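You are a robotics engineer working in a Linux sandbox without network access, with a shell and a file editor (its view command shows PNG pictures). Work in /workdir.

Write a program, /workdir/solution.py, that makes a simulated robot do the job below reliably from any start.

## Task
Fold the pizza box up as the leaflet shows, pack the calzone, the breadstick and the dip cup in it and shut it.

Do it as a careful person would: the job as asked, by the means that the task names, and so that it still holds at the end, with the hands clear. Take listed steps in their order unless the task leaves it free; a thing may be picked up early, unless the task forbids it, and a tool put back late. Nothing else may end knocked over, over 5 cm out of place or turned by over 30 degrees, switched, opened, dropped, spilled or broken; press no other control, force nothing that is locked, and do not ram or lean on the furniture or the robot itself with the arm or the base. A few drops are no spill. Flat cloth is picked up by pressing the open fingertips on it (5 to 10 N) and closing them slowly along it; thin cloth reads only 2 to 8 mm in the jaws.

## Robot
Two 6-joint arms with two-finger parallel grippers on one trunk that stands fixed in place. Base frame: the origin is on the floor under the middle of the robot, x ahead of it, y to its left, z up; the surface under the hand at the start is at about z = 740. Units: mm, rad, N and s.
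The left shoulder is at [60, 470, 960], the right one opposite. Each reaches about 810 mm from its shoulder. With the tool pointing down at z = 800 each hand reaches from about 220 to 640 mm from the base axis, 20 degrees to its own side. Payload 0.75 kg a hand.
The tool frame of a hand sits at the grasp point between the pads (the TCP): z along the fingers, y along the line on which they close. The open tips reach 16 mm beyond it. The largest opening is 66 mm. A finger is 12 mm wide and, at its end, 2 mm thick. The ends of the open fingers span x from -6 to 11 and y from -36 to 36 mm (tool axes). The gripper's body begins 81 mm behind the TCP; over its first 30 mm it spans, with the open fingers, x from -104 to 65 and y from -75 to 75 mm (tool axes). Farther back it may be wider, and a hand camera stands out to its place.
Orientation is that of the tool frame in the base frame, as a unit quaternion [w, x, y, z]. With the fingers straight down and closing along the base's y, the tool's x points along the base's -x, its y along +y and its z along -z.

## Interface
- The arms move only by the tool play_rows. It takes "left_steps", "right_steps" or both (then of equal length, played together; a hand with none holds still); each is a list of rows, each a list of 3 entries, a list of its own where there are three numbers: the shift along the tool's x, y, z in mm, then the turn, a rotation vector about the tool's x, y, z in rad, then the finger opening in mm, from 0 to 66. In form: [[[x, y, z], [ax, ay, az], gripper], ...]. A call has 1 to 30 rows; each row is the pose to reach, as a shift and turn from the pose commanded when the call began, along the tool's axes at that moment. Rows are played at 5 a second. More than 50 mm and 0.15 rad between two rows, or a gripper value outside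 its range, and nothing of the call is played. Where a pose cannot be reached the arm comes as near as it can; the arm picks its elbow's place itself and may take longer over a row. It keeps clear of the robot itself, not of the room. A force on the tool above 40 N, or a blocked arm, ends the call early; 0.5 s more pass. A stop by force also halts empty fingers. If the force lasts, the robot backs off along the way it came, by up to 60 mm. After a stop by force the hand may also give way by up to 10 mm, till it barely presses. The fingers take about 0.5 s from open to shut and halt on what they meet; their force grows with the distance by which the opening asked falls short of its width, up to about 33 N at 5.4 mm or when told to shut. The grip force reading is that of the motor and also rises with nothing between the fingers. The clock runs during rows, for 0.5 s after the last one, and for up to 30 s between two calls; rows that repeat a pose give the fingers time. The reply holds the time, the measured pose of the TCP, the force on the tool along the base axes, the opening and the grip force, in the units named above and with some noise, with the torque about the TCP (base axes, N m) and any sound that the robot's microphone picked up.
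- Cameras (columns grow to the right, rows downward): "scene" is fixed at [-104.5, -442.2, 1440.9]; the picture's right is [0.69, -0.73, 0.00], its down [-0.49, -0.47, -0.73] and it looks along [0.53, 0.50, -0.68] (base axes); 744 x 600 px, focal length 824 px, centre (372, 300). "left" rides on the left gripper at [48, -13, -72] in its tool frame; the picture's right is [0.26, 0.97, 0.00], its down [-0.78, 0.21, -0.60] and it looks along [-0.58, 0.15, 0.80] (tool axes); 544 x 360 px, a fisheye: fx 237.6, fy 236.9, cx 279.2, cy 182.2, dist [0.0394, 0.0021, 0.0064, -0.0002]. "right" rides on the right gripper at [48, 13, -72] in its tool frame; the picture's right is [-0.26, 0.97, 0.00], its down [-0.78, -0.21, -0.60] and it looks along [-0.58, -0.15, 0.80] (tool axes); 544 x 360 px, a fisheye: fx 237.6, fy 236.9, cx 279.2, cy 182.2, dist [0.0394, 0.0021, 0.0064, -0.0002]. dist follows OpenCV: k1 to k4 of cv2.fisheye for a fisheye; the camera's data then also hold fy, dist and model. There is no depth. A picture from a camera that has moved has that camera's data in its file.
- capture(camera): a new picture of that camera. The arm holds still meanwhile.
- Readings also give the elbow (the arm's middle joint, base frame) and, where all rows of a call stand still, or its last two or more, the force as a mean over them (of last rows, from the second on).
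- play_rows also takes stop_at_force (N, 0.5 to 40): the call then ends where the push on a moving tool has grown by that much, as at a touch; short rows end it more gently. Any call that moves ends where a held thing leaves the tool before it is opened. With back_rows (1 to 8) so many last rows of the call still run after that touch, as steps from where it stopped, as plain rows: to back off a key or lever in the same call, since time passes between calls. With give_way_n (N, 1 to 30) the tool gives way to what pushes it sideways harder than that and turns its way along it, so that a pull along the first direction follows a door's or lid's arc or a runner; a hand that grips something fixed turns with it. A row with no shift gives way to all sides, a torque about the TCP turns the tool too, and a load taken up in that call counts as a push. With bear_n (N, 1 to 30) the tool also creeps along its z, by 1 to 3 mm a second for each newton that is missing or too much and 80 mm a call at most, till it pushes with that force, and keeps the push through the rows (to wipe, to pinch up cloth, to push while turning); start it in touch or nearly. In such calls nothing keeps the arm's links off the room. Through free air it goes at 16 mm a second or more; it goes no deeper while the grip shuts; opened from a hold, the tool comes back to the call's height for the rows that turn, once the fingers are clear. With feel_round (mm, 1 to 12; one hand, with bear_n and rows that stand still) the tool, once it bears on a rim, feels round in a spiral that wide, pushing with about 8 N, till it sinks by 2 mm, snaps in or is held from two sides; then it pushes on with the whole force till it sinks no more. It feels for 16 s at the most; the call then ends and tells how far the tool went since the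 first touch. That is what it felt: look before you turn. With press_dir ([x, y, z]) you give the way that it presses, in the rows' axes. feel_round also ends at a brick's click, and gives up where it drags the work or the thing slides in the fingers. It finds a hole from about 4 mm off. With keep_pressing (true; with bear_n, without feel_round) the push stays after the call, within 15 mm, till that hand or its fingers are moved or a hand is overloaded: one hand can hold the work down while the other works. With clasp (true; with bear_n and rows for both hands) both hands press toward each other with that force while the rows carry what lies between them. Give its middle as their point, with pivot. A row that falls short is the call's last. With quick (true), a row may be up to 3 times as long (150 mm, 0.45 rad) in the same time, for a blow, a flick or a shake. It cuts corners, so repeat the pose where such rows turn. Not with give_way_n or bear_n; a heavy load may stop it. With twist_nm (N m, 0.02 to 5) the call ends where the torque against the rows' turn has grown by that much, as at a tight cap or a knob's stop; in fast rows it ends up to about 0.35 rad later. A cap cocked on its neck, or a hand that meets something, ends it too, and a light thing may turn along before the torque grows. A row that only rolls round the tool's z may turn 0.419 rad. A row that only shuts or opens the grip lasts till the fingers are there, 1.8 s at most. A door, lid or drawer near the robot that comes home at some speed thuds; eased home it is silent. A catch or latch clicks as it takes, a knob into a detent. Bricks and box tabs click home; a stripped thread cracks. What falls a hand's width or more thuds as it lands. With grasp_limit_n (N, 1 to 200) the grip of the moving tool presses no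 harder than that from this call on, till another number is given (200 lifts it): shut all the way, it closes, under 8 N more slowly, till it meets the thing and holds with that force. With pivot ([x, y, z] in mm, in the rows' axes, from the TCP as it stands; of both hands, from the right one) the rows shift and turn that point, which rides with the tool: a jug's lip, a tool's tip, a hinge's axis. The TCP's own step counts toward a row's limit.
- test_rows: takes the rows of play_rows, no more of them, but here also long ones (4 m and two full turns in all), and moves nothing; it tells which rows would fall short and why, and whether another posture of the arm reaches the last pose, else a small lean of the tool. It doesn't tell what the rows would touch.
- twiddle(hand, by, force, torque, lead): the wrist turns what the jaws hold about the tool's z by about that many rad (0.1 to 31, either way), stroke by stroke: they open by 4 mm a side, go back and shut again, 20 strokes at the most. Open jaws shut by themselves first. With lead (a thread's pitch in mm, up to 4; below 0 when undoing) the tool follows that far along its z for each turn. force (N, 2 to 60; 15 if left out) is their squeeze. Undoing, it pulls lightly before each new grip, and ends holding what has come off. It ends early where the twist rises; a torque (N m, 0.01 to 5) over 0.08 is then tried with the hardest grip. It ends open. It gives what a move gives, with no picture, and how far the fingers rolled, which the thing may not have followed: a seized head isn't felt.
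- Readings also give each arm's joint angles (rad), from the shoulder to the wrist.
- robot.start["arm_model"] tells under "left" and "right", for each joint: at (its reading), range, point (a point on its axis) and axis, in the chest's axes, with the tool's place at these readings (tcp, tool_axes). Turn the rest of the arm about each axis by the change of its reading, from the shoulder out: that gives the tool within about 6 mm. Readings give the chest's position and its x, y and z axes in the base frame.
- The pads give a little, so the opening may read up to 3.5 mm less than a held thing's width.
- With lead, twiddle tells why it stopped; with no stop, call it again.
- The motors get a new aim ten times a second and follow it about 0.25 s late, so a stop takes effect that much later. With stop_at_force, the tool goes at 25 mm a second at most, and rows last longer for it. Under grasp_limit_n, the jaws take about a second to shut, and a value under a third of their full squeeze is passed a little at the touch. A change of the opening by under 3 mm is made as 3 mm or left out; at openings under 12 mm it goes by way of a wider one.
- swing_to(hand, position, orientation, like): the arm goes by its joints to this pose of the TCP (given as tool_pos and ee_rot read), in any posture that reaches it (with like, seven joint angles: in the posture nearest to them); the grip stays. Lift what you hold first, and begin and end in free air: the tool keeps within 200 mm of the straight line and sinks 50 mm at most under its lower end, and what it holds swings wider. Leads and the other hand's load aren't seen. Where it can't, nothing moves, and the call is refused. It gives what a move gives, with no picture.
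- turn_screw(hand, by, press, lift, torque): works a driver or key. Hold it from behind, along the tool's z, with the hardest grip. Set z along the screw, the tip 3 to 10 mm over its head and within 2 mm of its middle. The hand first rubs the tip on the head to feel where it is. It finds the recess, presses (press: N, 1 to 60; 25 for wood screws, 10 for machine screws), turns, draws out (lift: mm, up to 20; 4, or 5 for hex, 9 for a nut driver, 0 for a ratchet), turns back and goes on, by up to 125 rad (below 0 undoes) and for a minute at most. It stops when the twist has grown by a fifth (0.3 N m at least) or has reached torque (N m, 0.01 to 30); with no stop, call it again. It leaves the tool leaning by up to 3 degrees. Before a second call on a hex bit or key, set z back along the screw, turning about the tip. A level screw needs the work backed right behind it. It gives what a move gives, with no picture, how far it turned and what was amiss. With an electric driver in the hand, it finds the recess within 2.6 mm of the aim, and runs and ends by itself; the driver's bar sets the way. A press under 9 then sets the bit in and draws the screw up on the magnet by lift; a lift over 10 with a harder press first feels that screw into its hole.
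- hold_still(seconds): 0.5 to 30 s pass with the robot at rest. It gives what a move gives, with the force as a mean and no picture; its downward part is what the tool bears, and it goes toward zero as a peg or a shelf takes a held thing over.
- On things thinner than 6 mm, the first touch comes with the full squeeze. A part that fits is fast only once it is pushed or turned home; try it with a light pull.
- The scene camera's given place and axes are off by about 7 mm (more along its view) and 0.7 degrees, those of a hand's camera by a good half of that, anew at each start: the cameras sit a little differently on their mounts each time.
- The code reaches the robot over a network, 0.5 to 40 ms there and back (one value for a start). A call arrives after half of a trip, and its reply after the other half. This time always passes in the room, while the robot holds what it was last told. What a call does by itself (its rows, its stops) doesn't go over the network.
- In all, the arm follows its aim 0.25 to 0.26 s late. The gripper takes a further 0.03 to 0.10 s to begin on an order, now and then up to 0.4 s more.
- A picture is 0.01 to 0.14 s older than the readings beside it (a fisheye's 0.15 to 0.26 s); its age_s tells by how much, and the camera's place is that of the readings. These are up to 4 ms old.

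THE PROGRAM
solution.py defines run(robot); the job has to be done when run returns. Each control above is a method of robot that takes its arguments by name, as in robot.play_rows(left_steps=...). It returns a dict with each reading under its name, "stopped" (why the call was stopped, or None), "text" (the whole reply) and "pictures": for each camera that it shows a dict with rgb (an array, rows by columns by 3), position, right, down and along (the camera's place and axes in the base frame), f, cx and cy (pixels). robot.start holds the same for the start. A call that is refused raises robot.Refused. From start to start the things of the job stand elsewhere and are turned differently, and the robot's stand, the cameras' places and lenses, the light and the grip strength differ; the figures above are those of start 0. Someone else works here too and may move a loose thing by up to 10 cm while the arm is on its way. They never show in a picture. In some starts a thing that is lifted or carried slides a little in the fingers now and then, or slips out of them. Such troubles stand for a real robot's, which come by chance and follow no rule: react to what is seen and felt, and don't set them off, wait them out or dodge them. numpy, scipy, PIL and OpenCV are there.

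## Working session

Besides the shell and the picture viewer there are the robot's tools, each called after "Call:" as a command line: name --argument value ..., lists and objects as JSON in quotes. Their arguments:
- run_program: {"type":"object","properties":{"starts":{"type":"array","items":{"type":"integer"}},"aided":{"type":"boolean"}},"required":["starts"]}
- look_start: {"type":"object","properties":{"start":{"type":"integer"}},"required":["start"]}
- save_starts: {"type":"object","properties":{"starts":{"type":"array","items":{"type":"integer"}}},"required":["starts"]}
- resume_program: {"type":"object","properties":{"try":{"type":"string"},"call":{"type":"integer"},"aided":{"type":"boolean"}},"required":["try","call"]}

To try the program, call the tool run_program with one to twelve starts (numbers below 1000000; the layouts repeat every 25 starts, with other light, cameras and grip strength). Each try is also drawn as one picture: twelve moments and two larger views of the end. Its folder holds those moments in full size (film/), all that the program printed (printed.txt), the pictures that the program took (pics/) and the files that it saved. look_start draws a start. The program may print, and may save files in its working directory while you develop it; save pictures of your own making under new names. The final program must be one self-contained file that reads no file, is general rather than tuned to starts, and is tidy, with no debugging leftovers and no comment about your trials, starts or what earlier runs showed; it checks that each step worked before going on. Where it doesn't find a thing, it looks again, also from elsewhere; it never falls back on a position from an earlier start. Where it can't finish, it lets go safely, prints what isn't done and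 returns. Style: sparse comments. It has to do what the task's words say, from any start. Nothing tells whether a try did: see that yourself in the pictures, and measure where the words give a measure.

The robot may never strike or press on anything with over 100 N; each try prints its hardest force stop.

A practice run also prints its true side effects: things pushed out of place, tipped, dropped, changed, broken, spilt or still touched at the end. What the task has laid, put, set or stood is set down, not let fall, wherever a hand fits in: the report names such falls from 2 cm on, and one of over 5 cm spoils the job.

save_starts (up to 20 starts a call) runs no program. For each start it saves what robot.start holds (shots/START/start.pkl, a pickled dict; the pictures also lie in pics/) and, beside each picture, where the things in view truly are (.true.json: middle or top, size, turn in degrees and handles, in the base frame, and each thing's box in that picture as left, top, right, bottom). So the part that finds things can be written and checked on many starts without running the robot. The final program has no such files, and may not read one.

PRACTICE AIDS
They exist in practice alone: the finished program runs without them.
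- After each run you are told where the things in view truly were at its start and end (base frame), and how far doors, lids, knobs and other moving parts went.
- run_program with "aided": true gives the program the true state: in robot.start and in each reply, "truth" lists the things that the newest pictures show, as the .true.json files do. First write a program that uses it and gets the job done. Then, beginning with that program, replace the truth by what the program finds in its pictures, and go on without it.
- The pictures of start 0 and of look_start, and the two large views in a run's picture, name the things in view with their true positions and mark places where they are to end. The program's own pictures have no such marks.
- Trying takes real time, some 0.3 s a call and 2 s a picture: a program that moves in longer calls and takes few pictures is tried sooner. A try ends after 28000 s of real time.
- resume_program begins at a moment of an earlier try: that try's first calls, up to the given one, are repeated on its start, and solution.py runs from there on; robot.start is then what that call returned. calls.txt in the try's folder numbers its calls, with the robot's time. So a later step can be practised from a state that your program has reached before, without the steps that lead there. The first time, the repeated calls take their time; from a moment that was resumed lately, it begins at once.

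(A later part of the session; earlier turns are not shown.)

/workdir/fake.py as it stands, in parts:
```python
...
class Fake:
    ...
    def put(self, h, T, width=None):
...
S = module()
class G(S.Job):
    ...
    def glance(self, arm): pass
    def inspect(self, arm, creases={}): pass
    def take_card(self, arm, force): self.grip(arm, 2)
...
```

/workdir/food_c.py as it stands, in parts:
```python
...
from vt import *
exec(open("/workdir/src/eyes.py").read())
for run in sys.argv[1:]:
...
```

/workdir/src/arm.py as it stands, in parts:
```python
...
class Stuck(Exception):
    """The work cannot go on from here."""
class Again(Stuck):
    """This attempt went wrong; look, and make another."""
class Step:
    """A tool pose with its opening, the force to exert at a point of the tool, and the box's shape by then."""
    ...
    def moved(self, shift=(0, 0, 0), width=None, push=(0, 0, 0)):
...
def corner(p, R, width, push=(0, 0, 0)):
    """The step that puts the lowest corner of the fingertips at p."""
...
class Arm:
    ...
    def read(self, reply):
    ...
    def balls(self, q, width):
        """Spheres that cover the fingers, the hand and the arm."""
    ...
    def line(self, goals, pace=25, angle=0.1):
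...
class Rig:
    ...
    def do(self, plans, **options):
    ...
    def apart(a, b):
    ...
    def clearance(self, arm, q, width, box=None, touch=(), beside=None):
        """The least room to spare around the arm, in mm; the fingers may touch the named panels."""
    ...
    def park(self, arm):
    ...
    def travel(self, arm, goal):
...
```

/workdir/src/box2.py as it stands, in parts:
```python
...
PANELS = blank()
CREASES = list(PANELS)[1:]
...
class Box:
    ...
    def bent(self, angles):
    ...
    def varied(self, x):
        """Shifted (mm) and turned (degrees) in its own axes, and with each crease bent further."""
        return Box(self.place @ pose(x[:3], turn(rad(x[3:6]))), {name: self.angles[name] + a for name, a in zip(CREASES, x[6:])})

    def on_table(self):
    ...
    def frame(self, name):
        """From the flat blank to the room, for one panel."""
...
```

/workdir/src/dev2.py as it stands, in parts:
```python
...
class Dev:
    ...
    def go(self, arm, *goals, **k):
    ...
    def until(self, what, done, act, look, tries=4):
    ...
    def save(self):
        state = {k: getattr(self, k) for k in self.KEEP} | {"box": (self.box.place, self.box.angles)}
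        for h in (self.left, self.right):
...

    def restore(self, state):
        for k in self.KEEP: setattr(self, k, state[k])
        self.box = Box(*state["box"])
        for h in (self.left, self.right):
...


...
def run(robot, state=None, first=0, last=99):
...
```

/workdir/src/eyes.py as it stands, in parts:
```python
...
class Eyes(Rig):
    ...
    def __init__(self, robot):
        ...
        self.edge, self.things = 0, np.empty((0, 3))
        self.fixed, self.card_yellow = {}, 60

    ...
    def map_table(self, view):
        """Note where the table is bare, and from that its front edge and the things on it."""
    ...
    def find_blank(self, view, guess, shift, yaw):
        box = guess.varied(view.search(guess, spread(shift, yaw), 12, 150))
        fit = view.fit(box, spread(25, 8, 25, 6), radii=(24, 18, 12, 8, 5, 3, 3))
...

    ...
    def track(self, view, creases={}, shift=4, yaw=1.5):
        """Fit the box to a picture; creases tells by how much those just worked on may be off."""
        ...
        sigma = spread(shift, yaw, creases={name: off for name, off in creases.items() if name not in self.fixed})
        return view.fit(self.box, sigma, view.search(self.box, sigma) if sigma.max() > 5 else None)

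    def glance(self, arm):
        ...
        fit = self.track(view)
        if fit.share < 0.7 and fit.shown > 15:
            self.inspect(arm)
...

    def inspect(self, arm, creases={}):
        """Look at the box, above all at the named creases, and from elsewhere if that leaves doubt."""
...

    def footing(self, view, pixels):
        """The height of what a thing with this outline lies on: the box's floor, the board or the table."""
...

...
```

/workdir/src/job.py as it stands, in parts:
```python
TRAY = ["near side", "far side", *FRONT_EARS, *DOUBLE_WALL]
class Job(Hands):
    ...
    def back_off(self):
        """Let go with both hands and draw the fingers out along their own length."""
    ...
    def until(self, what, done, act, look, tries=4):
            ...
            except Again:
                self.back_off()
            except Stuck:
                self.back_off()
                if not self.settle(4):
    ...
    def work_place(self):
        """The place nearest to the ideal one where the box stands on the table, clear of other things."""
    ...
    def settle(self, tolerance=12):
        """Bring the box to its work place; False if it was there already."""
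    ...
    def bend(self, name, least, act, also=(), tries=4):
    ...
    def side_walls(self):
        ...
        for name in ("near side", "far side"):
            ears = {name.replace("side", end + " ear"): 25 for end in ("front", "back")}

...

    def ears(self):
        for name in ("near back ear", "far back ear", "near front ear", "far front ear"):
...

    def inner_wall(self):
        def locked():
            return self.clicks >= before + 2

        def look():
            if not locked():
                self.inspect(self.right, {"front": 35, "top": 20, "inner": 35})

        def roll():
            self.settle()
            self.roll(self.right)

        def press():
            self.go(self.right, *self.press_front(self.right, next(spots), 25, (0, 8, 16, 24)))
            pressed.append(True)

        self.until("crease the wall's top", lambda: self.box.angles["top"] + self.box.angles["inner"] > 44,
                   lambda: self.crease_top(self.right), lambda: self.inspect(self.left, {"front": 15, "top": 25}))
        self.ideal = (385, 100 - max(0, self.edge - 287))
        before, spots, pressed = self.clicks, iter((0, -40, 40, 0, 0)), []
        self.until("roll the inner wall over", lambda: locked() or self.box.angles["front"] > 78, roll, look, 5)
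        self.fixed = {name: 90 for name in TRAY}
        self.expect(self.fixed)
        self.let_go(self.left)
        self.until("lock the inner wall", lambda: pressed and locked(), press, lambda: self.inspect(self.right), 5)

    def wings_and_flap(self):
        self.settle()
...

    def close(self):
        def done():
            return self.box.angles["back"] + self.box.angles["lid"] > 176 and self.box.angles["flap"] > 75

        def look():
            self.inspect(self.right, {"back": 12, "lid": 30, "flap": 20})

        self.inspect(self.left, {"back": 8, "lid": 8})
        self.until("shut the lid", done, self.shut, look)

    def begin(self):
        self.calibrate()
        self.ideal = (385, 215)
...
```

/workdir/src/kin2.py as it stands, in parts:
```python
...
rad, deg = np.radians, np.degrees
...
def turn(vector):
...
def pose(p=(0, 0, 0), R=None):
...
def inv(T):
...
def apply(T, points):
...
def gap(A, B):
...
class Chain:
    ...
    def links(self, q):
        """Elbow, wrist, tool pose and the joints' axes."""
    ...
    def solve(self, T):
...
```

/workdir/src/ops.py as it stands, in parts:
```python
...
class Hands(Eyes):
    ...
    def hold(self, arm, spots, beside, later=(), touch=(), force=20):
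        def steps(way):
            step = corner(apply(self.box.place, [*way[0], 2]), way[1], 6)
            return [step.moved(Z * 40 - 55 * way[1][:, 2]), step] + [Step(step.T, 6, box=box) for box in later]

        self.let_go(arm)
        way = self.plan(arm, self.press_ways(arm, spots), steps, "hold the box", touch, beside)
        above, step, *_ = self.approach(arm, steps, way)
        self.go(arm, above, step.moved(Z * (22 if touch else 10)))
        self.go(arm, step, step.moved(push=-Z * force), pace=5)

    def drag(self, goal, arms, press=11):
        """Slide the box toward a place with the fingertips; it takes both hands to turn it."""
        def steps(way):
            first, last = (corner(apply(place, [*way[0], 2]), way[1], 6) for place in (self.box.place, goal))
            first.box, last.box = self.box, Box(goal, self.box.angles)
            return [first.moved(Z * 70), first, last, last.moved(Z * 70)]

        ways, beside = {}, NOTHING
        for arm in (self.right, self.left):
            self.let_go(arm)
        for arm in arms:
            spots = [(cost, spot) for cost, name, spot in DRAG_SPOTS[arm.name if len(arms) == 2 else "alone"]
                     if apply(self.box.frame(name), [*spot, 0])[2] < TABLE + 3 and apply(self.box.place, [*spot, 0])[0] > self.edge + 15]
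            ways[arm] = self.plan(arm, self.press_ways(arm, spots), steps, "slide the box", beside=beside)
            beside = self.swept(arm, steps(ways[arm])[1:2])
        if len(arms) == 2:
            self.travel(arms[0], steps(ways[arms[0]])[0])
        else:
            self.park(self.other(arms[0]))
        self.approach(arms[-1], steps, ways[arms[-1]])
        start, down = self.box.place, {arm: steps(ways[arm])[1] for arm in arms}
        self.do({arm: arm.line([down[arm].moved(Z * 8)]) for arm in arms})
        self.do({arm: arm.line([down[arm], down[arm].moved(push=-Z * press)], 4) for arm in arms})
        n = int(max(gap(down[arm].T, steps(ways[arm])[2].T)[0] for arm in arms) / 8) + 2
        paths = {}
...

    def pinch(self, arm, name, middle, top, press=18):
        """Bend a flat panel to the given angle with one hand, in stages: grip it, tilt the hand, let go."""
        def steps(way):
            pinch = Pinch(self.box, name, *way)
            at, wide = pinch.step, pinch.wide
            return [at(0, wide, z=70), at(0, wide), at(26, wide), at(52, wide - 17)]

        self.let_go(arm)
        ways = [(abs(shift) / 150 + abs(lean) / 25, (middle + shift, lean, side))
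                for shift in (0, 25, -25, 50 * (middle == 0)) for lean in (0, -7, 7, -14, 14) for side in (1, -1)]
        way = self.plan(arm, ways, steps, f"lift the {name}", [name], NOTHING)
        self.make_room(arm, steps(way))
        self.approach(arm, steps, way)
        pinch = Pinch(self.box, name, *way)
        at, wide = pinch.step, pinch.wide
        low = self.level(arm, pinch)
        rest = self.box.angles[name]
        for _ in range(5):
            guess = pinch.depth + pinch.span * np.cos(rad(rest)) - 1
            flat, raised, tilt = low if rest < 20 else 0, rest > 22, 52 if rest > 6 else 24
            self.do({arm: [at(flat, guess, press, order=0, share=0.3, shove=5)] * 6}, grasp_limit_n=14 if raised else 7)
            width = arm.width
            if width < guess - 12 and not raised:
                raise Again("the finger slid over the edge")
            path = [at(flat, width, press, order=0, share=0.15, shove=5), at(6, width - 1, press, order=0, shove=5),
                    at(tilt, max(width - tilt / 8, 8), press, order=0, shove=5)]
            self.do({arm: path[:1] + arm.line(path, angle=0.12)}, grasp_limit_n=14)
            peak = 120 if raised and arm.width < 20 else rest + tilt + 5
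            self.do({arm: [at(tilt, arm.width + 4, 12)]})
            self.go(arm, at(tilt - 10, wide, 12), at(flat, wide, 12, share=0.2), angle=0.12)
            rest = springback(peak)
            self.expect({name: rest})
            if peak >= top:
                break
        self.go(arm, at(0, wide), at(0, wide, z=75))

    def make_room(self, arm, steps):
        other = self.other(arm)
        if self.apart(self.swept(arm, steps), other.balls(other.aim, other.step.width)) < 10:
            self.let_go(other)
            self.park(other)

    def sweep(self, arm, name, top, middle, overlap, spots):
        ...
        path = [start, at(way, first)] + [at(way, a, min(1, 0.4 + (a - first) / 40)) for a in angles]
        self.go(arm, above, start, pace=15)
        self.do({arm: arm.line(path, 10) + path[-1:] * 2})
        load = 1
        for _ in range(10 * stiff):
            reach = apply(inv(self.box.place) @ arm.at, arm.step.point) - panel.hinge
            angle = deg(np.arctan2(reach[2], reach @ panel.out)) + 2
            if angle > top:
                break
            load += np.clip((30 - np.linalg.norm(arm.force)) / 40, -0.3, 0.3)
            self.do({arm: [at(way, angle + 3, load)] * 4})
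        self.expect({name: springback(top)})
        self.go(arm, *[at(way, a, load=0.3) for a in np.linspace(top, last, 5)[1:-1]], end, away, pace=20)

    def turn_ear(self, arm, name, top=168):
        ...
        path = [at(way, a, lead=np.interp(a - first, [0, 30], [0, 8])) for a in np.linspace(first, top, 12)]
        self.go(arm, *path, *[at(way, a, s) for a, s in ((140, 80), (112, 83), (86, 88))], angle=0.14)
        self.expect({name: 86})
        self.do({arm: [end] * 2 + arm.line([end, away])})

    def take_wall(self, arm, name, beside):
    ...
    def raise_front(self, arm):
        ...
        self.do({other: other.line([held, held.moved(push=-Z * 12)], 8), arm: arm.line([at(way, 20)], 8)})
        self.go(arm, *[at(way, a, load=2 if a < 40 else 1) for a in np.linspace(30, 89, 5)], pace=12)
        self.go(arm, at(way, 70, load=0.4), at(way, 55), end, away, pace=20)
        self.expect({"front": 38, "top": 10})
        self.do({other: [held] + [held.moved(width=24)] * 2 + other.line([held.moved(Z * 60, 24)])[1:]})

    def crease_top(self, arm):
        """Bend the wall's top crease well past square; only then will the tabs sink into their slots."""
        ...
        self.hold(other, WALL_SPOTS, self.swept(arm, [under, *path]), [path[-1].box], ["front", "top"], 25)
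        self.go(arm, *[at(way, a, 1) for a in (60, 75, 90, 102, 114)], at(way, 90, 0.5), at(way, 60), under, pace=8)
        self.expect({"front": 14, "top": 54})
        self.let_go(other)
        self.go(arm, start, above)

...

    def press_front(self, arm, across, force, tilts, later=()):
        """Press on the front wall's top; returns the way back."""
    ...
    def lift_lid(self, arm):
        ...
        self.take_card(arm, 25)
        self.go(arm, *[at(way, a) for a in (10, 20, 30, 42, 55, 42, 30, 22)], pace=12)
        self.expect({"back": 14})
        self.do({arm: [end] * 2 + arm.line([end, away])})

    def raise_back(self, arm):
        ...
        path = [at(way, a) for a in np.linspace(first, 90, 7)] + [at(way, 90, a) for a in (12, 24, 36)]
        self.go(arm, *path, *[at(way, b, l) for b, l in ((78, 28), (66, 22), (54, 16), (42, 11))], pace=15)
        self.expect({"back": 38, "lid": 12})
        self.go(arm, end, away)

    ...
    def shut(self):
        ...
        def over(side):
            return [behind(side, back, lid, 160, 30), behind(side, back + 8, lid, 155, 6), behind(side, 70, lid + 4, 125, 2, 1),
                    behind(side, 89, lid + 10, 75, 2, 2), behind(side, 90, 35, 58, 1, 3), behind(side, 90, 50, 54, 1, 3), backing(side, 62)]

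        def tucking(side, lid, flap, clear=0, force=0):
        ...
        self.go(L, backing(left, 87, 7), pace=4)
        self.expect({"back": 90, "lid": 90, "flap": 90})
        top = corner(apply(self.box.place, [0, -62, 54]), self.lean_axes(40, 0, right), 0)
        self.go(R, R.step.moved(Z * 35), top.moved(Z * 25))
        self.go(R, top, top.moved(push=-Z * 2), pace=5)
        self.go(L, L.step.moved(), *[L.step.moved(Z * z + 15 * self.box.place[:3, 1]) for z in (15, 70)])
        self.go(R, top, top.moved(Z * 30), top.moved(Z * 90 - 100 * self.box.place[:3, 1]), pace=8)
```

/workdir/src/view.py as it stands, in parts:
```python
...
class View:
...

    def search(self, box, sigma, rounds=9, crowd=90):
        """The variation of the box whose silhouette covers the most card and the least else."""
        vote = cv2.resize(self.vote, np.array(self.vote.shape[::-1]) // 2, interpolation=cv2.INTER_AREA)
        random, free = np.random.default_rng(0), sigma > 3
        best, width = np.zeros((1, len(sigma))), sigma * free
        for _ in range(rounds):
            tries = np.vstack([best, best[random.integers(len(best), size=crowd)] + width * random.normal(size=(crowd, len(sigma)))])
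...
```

View /workdir/v/a.png

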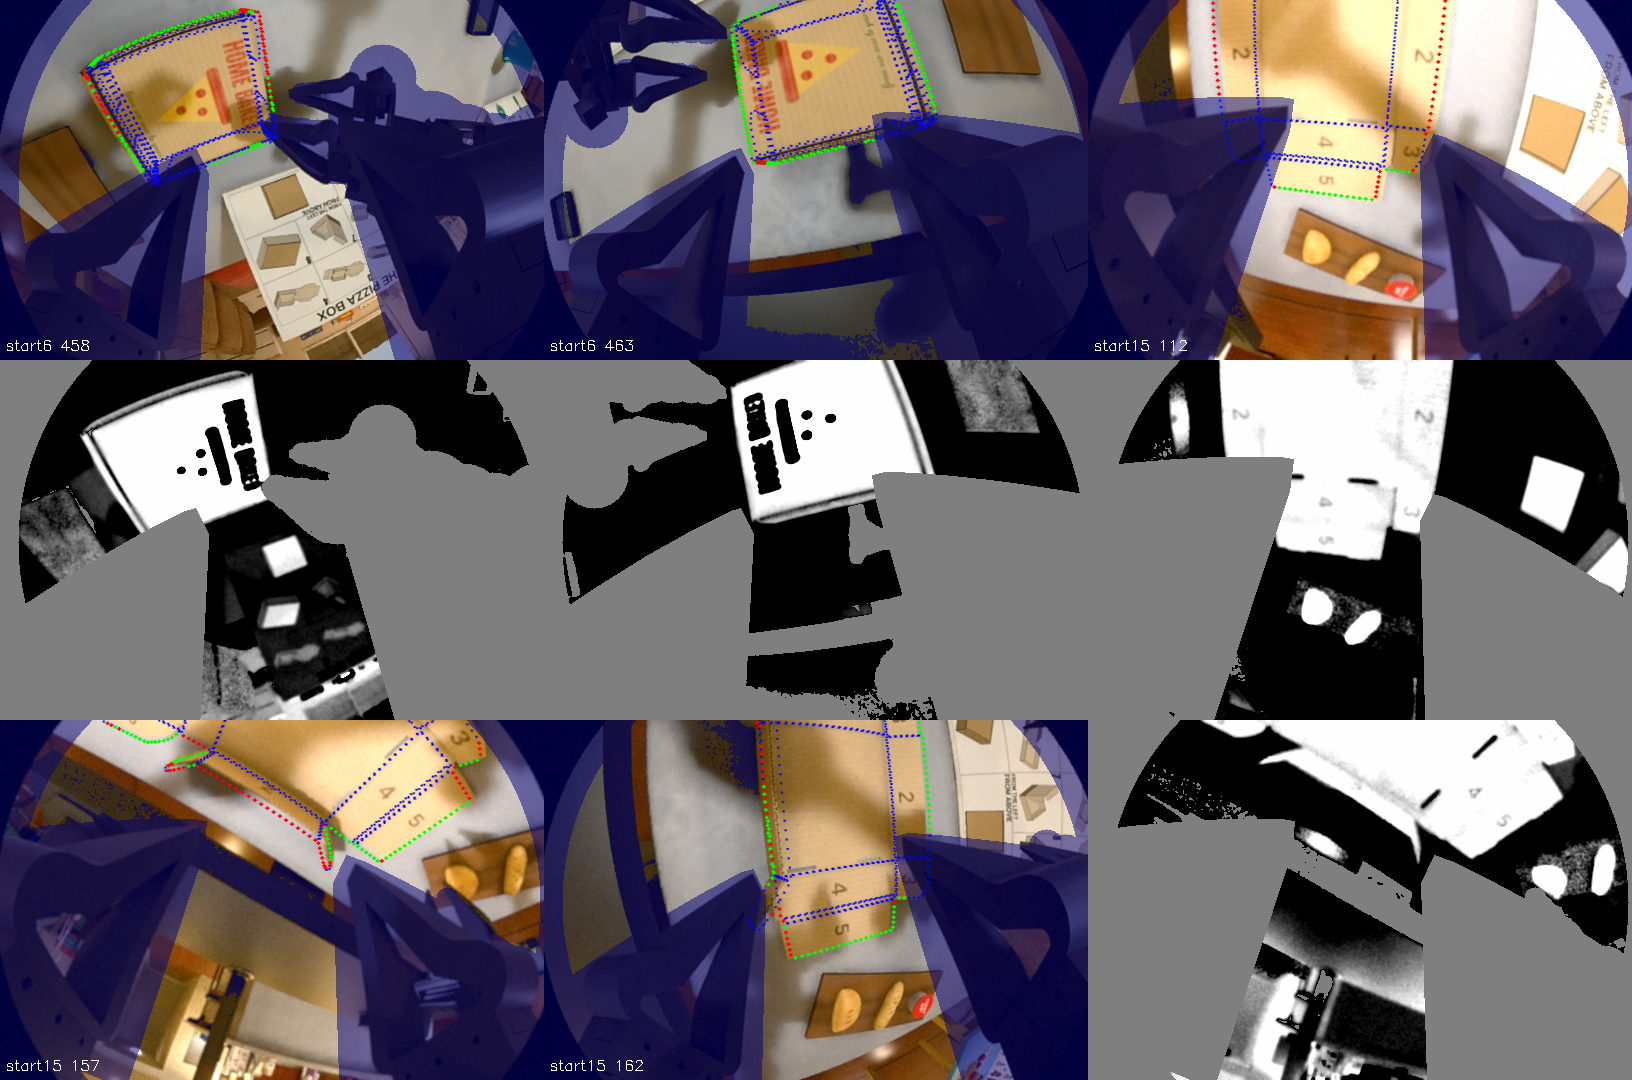

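```bash
cd /workdir && cat >> fake.py <<'E'
def restored(run, call):
    """A mock rig in the state that a run saved at that call."""
    i = int(run.split("start")[-1]) % 25
    f = open(f"/workdir/runs/{run}/states.pkl", "rb")
    while True:
        s = pickle.load(f)
        if s["calls"] == call: break
    g = G(Fake(S, i)); g.least = (9, "")
    for k in "bare edge things loose fixed card_yellow ideal behind clicks".split(): setattr(g, k, s[k])
    g.box = S.Box(*s["box"]); g.truth = s["T"]
    for h in (g.left, g.right):
        vars(h).update({k: v for k, v in s[h.name].items() if k != "step"}); h.step = S.Step(**s[h.name]["step"])
        g.robot.put(h.name, h.command, h.width)
    return g
E
python3 - <<'E'
from fake import *
np.set_printoptions(precision=2,suppress=True)
g=restored("079_start15",36)
orig=g.play
def play(plans,**k):
    if len(plans)==2 and len(plans[g.right])>15:
        for j in (0,10,20,22,len(plans[g.right])-1):
            for a in (g.right,g.left):
                s=plans[a][j]; q=a.chain.solve(s.T); e,w,T,_=a.chain.links(q)
                print(j,a.name,'tcp',T[:3,3].round(),'wrist',w.round(),'elbow',e.round(),q,round(g.clearance(a,q,6,beside=S.NOTHING)))
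            print(g.apart(*[a.balls(a.chain.solve(plans[a][j].T),6) for a in (g.right,g.left)]))
    return orig(plans,**k)
g.play=play
g.drag(g.work_place(),(g.right,g.left))
E
```

```text
   r slide the box: merit 0.58 tilt 44 [(-112, -118)]
   l slide the box: merit 1.00 tilt 44 [(0, 45)]
0 right tcp [447.  79. 759.] wrist [445. -60. 903.] elbow [ 262. -255. 1040.] [ 0.82  1.11  0.93  0.86  0.67 -1.31] 15
0 left tcp [412. 283. 759.] wrist [344. 405. 903.] elbow [ 257.  425. 1189.] [ 0.23  0.53  2.31  1.99  0.6  -2.74] 15
170.45026369966604
10 right tcp [364.  74. 759.] wrist [361. -65. 903.] elbow [ 224. -250. 1095.] [ 0.93  0.92  1.35  1.13  0.47 -1.56] 9
10 left tcp [397. 278. 759.] wrist [330. 399. 903.] elbow [ 253.  419. 1192.] [ 0.26  0.51  2.36  2.07  0.61 -2.8 ] 15
167.48315307836
20 right tcp [287.  87. 759.] wrist [285. -51. 903.] elbow [ 185. -238. 1116.] [ 1.08  0.84  1.52  1.35  0.33 -1.7 ] 15
20 left tcp [385. 267. 759.] wrist [317. 388. 903.] elbow [ 248.  410. 1194.] [ 0.31  0.5   2.39  2.16  0.61 -2.85] 15
160.6260348536213
22 right tcp [273.  92. 759.] wrist [271. -47. 903.] elbow [ 177. -235. 1117.] [ 1.11  0.84  1.53  1.38  0.31 -1.7 ] 14
22 left tcp [383. 264. 759.] wrist [315. 386. 903.] elbow [ 247.  408. 1194.] [ 0.32  0.5   2.4   2.17  0.61 -2.85] 15
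158.82765065364362
22 right tcp [273.  92. 759.] wrist [271. -47. 903.] elbow [ 177. -235. 1117.] [ 1.11  0.84  1.53  1.38  0.31 -1.7 ] 14
22 left tcp [383. 264. 759.] wrist [315. 386. 903.] elbow [ 247.  408. 1194.] [ 0.32  0.5   2.4   2.17  0.61 -2.85] 15
158.82765065364362
```

```bash
cd /workdir && python3 - <<'E'
def edit(p, *pairs):
    s=open(p).read()
    for a,b in pairs:
        if isinstance(a,tuple):
            i=s.index(a[0]); j=s.index(a[1],i) if a[1] else len(s); s=s[:i]+b+s[j:]
        else:
            assert a in s,(p,a); s=s.replace(a,b)
    open(p,'w').write(s)
open('ed.py','w').write('''def edit(p, *pairs):
    s=open(p).read()
    for a,b in pairs:
        if isinstance(a,tuple):
            i=s.index(a[0]); j=s.index(a[1],i) if a[1] else len(s); s=s[:i]+b+s[j:]
        else:
            assert a in s,(p,a); s=s.replace(a,b)
    open(p,'w').write(s)
''')
edit('src/ops.py',
(("        pinch = Pinch(self.box, name, *way)\n        at, wide = pinch.step, pinch.wide\n        low = self.level","    def make_room"),
'''        pinch = Pinch(self.box, name, *way)
        try:
            low = self.level(arm, pinch)
            for _ in range(5):
                if self.bite(arm, pinch, name, low) >= top:
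                    break
        finally:
            out = [pinch.step(0, pinch.wide, z=1), pinch.step(0, pinch.wide, z=75)]
            if not self.play({arm: arm.line(out)}):
                self.go(arm, *out)

    def bite(self, arm, pinch, name, low, press=18):
        """One stage of the pinch; returns about how far the panel was bent."""
        def at(tilt, width, share=0):
            return pinch.step(tilt, width, press, order=0, share=share, shove=5)

        rest = self.box.angles[name]
        raised, flat = rest > 22, low if rest < 20 else 0
        tilt = 48 if raised else 52 if rest > 6 else 24
        width = pinch.depth + pinch.span * np.cos(rad(rest)) - 1
        self.do({arm: [at(flat, width, 0.3)] * 6}, grasp_limit_n=7)
        if raised:
            self.do({arm: [at(flat, arm.width, 0.15)] * 3}, grasp_limit_n=14)
        elif arm.width < width - 12:
            raise Again("the finger slid over the edge")
        width, peak = arm.width, rest + tilt + 5
        self.expect({name: springback(peak)})
        path = [at(flat, width, 0.15), at(6, width - 1), at(tilt, max(width - tilt / 8, 8))]
        self.do({arm: path[:1] + arm.line(path, angle=0.12)}, grasp_limit_n=14)
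        if raised and arm.width < 26:
            peak, tilt = 120, 0
            self.expect({name: springback(peak)})
        self.go(arm, pinch.step(tilt / 2, arm.width, 10, order=0, shove=3), angle=0.12)
        self.do({arm: [pinch.step(tilt / 2, arm.width + 4, 10)]})
        self.go(arm, pinch.step(flat, pinch.wide, 12 * (peak < 120), share=0.2), angle=0.12, pace=12)
        return peak

'''),
("def pinch(self, arm, name, middle, top, press=18):","def pinch(self, arm, name, middle, top):"),
("at(26, wide), at(52, wide - 17)]","at(26, wide), at(52, wide - 17), at(48, 10)]"),
(("        self.go(arm, above, start, pace=15)\n        self.do({arm: arm.line(path, 10) + path[-1:] * 2})","        self.go(arm, *[at(way, a, load=0.3)"),
'''        self.go(arm, above, start, pace=15)
        self.expect({name: springback(top)} | {ear: -38 for ear in CREASES if PANELS[ear].parent == name})
        self.do({arm: arm.line(path, 10) + path[-1:] * 2})
        load, angle = 1, 0
        for _ in range(10 * stiff):
            reach = apply(inv(self.box.place) @ arm.at, arm.step.point) - panel.hinge
            before, angle = angle, deg(np.arctan2(reach[2], reach @ panel.out)) + 2
            if angle > top or angle > 157 and angle - before < 1.5:
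                break
            load += np.clip((30 - np.linalg.norm(arm.force)) / 40, -0.3, 0.3 if angle - before < 5 or not before else 0)
            self.do({arm: [at(way, angle + 3, load)] * 4})
'''),
('''        self.go(arm, *path, *[at(way, a, s) for a, s in ((140, 80), (112, 83), (86, 88))], angle=0.14)
        self.expect({name: 86})
''','''        self.expect({name: 86})
        self.go(arm, *path, *[at(way, a, s) for a, s in ((140, 80), (112, 83), (86, 88))], angle=0.14)
'''),
('''        self.go(arm, *[at(way, a, load=2 if a < 40 else 1) for a in np.linspace(30, 89, 5)], pace=12)
        self.go(arm, at(way, 70, load=0.4), at(way, 55), end, away, pace=20)
        self.expect({"front": 38, "top": 10})
''','''        self.expect({"front": 38, "top": 10})
        self.go(arm, *[at(way, a, load=2 if a < 40 else 1) for a in np.linspace(30, 89, 5)], pace=12)
        self.go(arm, at(way, 70, load=0.4), at(way, 55), end, away, pace=20)
'''),
('''        self.go(arm, *[at(way, a, 1) for a in (60, 75, 90, 102, 114)], at(way, 90, 0.5), at(way, 60), under, pace=8)
        self.expect({"front": 14, "top": 54})
''','''        self.expect({"front": 14, "top": 54})
        self.go(arm, *[at(way, a, 1) for a in (60, 75, 90, 102, 114)], at(way, 90, 0.5), at(way, 60), under, pace=8)
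'''),
('''        self.go(arm, *[at(way, a) for a in (10, 20, 30, 42, 55, 42, 30, 22)], pace=12)
        self.expect({"back": 14})
''','''        self.expect({"back": 11})
        self.go(arm, *[at(way, a) for a in (10, 20, 30, 42, 55, 42, 30, 22)], pace=12)
'''),
('''        self.go(arm, *path, *[at(way, b, l) for b, l in ((78, 28), (66, 22), (54, 16), (42, 11))], pace=15)
        self.expect({"back": 38, "lid": 12})
''','''        self.expect({"back": 36, "lid": 10})
        self.go(arm, *path, *[at(way, b, l) for b, l in ((78, 28), (66, 22), (54, 16), (42, 11))], pace=15)
'''),
(("        def steps(way):\n            start = at(way, (front, top, inner), 45","    def press_front"),
'''        def steps(way):
            astride = at(way, (89, 92, 88), 0, 12, 40).moved(self.box.place[:3, 1] * 7, 30)
            ending = [at(way, (88, 92, 66), -6, 24, 44), astride, astride.moved(Z * 70)]
            if front > 78:
                return ending[::-1] + ending[1:]
            start = at(way, (front, top, inner), 45, 50, 36, clear=18)
            rising = [(wall, low, max(heading - wall - inner, top - 10)) for wall, low, heading in
                      ((35, 34, 105), (45, 34, 130), (60, 38, 136), (75, 40, 140), (86, 42, 150))]
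            path = [backed(way, (wall, fold, inner), low, 1.5) for wall, low, fold in rising]
            path += [backed(way, (86, *angles), low, force) for angles, low, force in (((76, 8), 40, 2), ((90, 18), 38, 5), ((90, 30), 35, 4))
                     if sum(angles) > rising[-1][2] + inner or angles[1] == 30]
            return [start.moved(Z * 50), start, *path, at(way, (88, 92, 48), 4, 36, 40), *ending]

        other = self.other(arm)
        ways = [(cost + (55 - steepest) / 20, (*way, steepest)) for cost, way in FRONT_WAYS for steepest in (55, 50, 45)]
        way = self.plan_held(arm, ways, steps, "roll the inner wall over", DOUBLE_WALL + FRONT_EARS, BACK_SPOTS)
        *path, low, astride, away = self.approach(arm, steps, way)
        if front > 78:
            self.go(arm, *path, pace=10)
            low = at(way, (89, 90, 88), -4, 12, 44)
        else:
            self.expect({"front": 50, "top": 55})
            self.go(arm, *path[:-1], pace=10, grasp_limit_n=200)
            self.do({arm: [path[-1].moved(width=0, push=-Z * 5)] * 4}, grasp_limit_n=9)
            self.go(arm, low.moved(width=0, push=-Z * 4), pace=5)
            self.expect({name: 88 for name in DOUBLE_WALL})
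        self.do({arm: [low.moved(width=0)] * 4, other: [other.step.moved(push=-Z * 13)]}, grasp_limit_n=200)
        tilts = ((6, 6), (12, 6), (0, 0), (-6, -10), (0, -10))
        self.go(arm, *[at(way, (89, 90, 88), tilt, 12, 42).moved(width=0, push=Z * pull) for tilt, pull in tilts], angle=0.06)
        self.do({arm: [arm.step.moved(width=arm.width + 5)]})
        self.go(arm, astride, away)
        self.let_go(other)

'''),
)
edit('src/job.py',
('''                self.back_off()
                if not self.settle(4):''','''                self.back_off()
                look()
                if not self.settle(4):'''),
(('''            ears = {name.replace''','''    def ears'''),'''            ears = {ear: 25 for ear in CREASES if PANELS[ear].parent == name}
            self.bend(name, 84, lambda: self.sweep(self.left, name, 165, 10, 13, FRONT_SPOTS), ears)

'''),
(('''    def inner_wall''','''    def wings_and_flap'''),'''    def inner_wall(self):
        def clicked():
            return self.clicks >= before + 2

        def look():
            self.inspect(self.right, {} if clicked() else {"front": 35, "top": 20, "inner": 35})

        def roll():
            self.settle()
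            self.roll(self.right)

        def press():
            if pressed and not clicked():
                roll()
            self.go(self.right, *self.press_front(self.right, 0, 25, (0, 8, 16, 24)))
            pressed.append(True)

        self.until("crease the wall's top", lambda: self.box.angles["top"] + self.box.angles["inner"] > 42,
                   lambda: self.crease_top(self.right), lambda: self.inspect(self.left, {"front": 15, "top": 25}))
        self.ideal = (385, 100 - max(0, self.edge - 287))
        before, pressed = self.clicks, []
        self.until("roll the inner wall over", lambda: clicked() or self.box.angles["front"] > 78, roll, look, 5)
        self.fixed = {name: 90 for name in TRAY}
        self.expect(self.fixed)
        self.until("lock the inner wall", lambda: pressed and clicked(), press, look, 5)

'''),
(('''    def close''','''    def begin'''),'''    def close(self):
        def lid():
            return self.box.angles["back"] + self.box.angles["lid"]

        def look():
            self.park(self.right)
            self.inspect(self.left, {"back": 6, "lid": 25, "flap": 8}, (-50, 270, 200))

        self.inspect(self.left, {"back": 12, "lid": 12})
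        self.until("shut the lid", lambda: lid() > 175, lambda: self.shut() if lid() < 150 else self.press_lid(), look)

'''))
edit('src/ops.py',
('''        self.expect({"back": 90, "lid": 90, "flap": 90})
        top = corner(apply(self.box.place, [0, -62, 54]), self.lean_axes(40, 0, right), 0)
        self.go(R, R.step.moved(Z * 35), top.moved(Z * 25))
        self.go(R, top, top.moved(push=-Z * 2), pace=5)
        self.go(L, L.step.moved(), *[L.step.moved(Z * z + 15 * self.box.place[:3, 1]) for z in (15, 70)])
        self.go(R, top, top.moved(Z * 30), top.moved(Z * 90 - 100 * self.box.place[:3, 1]), pace=8)
''','''        self.expect({"back": 89, "lid": 90, "flap": 90})
        self.go(R, R.step.moved(Z * 35))
        self.press_lid()

    def press_lid(self):
        """Press the lid's front down flush with the walls, and take both hands away."""
        def steps(side):
            top = corner(apply(self.box.place, [0, -62, 54]), self.lean_axes(40, 0, side), 0)
            return [top.moved(Z * (25 + 3 * max(0, 178 - self.box.angles["back"] - self.box.angles["lid"]))), top]

        L, R = self.left, self.right
        turned = [(gap(steps(side)[0].T, R.step.T)[1], side) for side in (1, -1)]
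        above, top = steps(self.plan(R, turned, steps, "press the lid", list(PANELS)))
        self.travel(R, above)
        self.go(R, top, top.moved(push=-Z * 2), pace=5)
        self.expect({"back": 89, "lid": 91, "flap": 90})
        if np.any(L.step.push):
            self.go(L, L.step.moved(), *[L.step.moved(Z * z + 15 * self.box.place[:3, 1]) for z in (15, 70)])
        self.go(R, top, top.moved(Z * 30), top.moved(Z * 90 - 100 * self.box.place[:3, 1]), pace=8)
'''),
('''            return [behind(side, back, lid, 160, 30), behind(side, back + 8, lid, 155, 6), behind(side, 70, lid + 4, 125, 2, 1),
                    behind(side, 89, lid + 10, 75, 2, 2), behind(side, 90, 35, 58, 1, 3), behind(side, 90, 50, 54, 1, 3), backing(side, 62)]
''','''            keys = [(back, lid, 160, 30, 0), (back + 8, lid, 155, 6, 0), (70, lid + 4, 125, 2, 1), (89, lid + 10, 75, 2, 2),
                    (90, 35, 58, 1, 3), (90, 50, 54, 1, 3)]
            return [behind(side, np.clip(b, back, 90), np.clip(l, lid, 60), *rest) for b, l, *rest in keys] + [backing(side, 62)]
'''))
edit('src/box2.py',
('''        return Box(self.place @ pose(x[:3], turn(rad(x[3:6]))), {name: self.angles[name] + a for name, a in zip(CREASES, x[6:])})
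''','''        angles = {name: max(self.angles[name] + a, -80 if name.endswith("ear") else -5) for name, a in zip(CREASES, x[6:])}
        return Box(self.place @ pose(x[:3], turn(rad(x[3:6]))), angles)
'''))
edit('src/view.py',
('''def search(self, box, sigma, rounds=9, crowd=90):
        """The variation of the box whose silhouette covers the most card and the least else."""''',
'''def search(self, box, sigma, earlier=None, rounds=10, crowd=120):
        """The variation of the box, or of its earlier shape, whose silhouette covers the most card and the least else."""'''),
('''        best, width = np.zeros((1, len(sigma))), sigma * free
''','''        undone = np.r_[np.zeros(6), [(earlier or box).angles[name] - box.angles[name] for name in CREASES]] * free
        best, width = np.outer([0, 0.5, 1], undone), sigma * free
'''))
edit('src/eyes.py',
("view.search(guess, spread(shift, yaw), 12, 150)","view.search(guess, spread(shift, yaw), rounds=12, crowd=150)"),
("self.fixed, self.card_yellow = {}, 60","self.fixed, self.card_yellow, self.seen = {}, 60, None"),
("view.search(self.box, sigma) if sigma.max() > 5 else None)","view.search(self.box, sigma, self.seen, crowd=110 + 2 * shift) if sigma.max() > 5 else None)"),
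("if fit.share < 0.7 and fit.shown > 15:","if fit.share < 0.7 and fit.shown > 15 or fit.stray > 0.18:"),
(("    def inspect","    def footing"),'''    def inspect(self, arm, creases={}, eye=None):
        """Look at the box, above all at the named creases, and from elsewhere if that leaves doubt."""
        names = [name for name in creases if creases[name] > 10] or ["base"]
        points = np.vstack([apply(self.box.frame(name), PANELS[name].rim[::2]) for name in names])
        if creases:
            points = np.vstack([points, apply(self.box.place, PANELS["base"].rim[::8])])
        x, y, z = apply(inv(self.box.place), points).mean(0)
        x, y, z = eye or (0.4 * x if names[0].endswith("wing") else 90 if x < -20 else -120, 0.8 * y, z + 270)
        fits = []
        for eye, enough, reach in (((x, y, z), 0.88, 60), ((-x, y - 40, z + 50), 0.8, 60),
                                   ((x / 5, y + 70, z + 110), 0.75, 120), ((x, y - 90, z + 130), 0.7, 120)):
            view = self.view(arm, points, apply(self.box.place, eye))
            for shift, yaw in ((8, 3.5), (reach, reach / 3)):
                fit = self.track(view, creases, shift, yaw)
                if fit.hits > 35 and fit.stray < 0.18:
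                    fits.append((fit.share, fit.box, view))
                share, box, source = max(fits, key=lambda found: found[0], default=(0, None, None))
                if share > enough:
                    self.seen = self.box = box.on_table()
                    self.map_table(source)
                    return
        raise Stuck("the box is not recognised")

'''))
edit('src/dev2.py',('''{"box": (self.box.place, self.box.angles)}''','''{"box": (self.box.place, self.box.angles)}'''),
('''        self.box = Box(*state["box"])''','''        self.seen = self.box = Box(*state["box"])'''))
edit('fake.py',("def inspect(self, arm, creases={}): pass","def inspect(self, arm, creases={}, eye=None): pass"))
E
cat runs/079_start*/log.txt runs/078*/log.txt | grep -E " (inspect|glance):" | awk '{split($4,a,"/"); if($2 ~ /inspect/ && a[1]/a[2]<0.9) print}' | cut -c1-100 | head -50
```

```text
131 inspect:855 l 128/147 s1 d=[6,0] -0 fs=95/93 ffe=-39/-38 fbe=-39/-38
276 inspect:855 l 1/90 s21 d=[190,122] 62 nw=31/68
276 inspect:855 l 1/91 s21 d=[190,122] 62 nw=31/68
278 inspect:855 l 0/94 s22 d=[229,89] 70 nw=31/68
278 inspect:855 l 19/73 s0 d=[296,-92] 91 nw=31/68
280 inspect:855 l 1/127 s30 d=[241,2] 66 nw=31/68
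280 inspect:855 l 6/177 s10 d=[261,-142] 86 nw=30/68
282 inspect:855 l 0/108 s61 d=[261,153] 96 nw=31/68
282 inspect:855 l 17/141 s7 d=[98,8] 31 nw=31/68
67 inspect:855 l 13/103 s7 d=[25,17] 13 
157 inspect:855 l 80/95 s2 d=[7,7] 1 ns=-26/95 nfe=-27/-40 nbe=6/-40
162 inspect:855 r 54/73 s13 d=[2,7] 1 ns=-26/95 nfe=-27/-40 nbe=6/-40
162 inspect:855 r 54/73 s13 d=[2,7] 1 ns=-26/95 nfe=-27/-40 nbe=6/-40
164 inspect:855 r 57/92 s5 d=[1,8] 1 ns=-26/95 nfe=-27/-40 nbe=6/-40
164 inspect:855 r 57/93 s5 d=[1,8] 1 ns=-26/95 nfe=-27/-40 nbe=6/-40
166 inspect:855 r 69/102 s12 d=[5,7] 1 ns=-26/95 nfe=-27/-40 nbe=6/-40
166 inspect:855 r 22/84 s9 d=[41,11] 9 ns=-26/95 nfe=-27/-40 nbe=6/-40
168 inspect:855 r 58/98 s12 d=[1,7] 1 ns=-26/95 nfe=-27/-40 nbe=6/-40
168 inspect:855 r 58/98 s12 d=[1,7] 1 ns=-26/95 nfe=-27/-40 nbe=6/-40
202 inspect:855 l 62/82 s1 d=[5,8] 1 ns=-18/95 nfe=-33/-40 nbe=32/-40
202 inspect:855 l 60/74 s1 d=[5,8] 1 ns=-18/95 nfe=-33/-40 nbe=-37/-40
152 inspect:855 l 112/127 s1 d=[1,4] 1 nfe=84/84
205 inspect:855 l 61/78 s0 d=[3,3] 1 ns=82/90
205 inspect:855 l 62/78 s0 d=[3,3] 1 ns=83/90
208 inspect:855 l 100/115 s1 d=[2,4] 1 
312 inspect:855 l 2/64 s28 d=[5,100] -3 fl=42/54
315 inspect:855 l 12/138 s22 d=[-1,99] 0 fl=42/54
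315 inspect:855 l 77/95 s0 d=[3,3] 1 fl=55/54
340 inspect:855 l 57/65 s0 d=[3,1] 1 
458 inspect:855 r 158/191 s13 d=[3,0] 1 ba=88/88 li=80/92 fl=107/87
479 inspect:855 r 36/153 s27 d=[3,-120] 1 ba=71/84 li=31/69 fl=99/65
479 inspect:855 r 125/219 s2 d=[18,-44] 0 ba=98/84 li=70/69 fl=95/65
482 inspect:855 r 13/133 s28 d=[0,-132] -4 ba=69/84 li=-1/69 fl=107/65
482 inspect:855 r 86/171 s2 d=[-14,-18] 0 ba=81/84 li=73/69 fl=102/65
484 inspect:855 r 53/135 s27 d=[4,-136] 3 ba=70/84 li=-12/69 fl=107/65
484 inspect:855 r 182/270 s6 d=[-1,-44] 2 ba=82/84 li=62/69 fl=104/65
486 inspect:855 r 32/193 s26 d=[13,-125] 2 ba=65/84 li=13/68 fl=107/65
486 inspect:855 r 90/149 s3 d=[14,-33] -89 ba=62/84 li=77/68 fl=107/65
```

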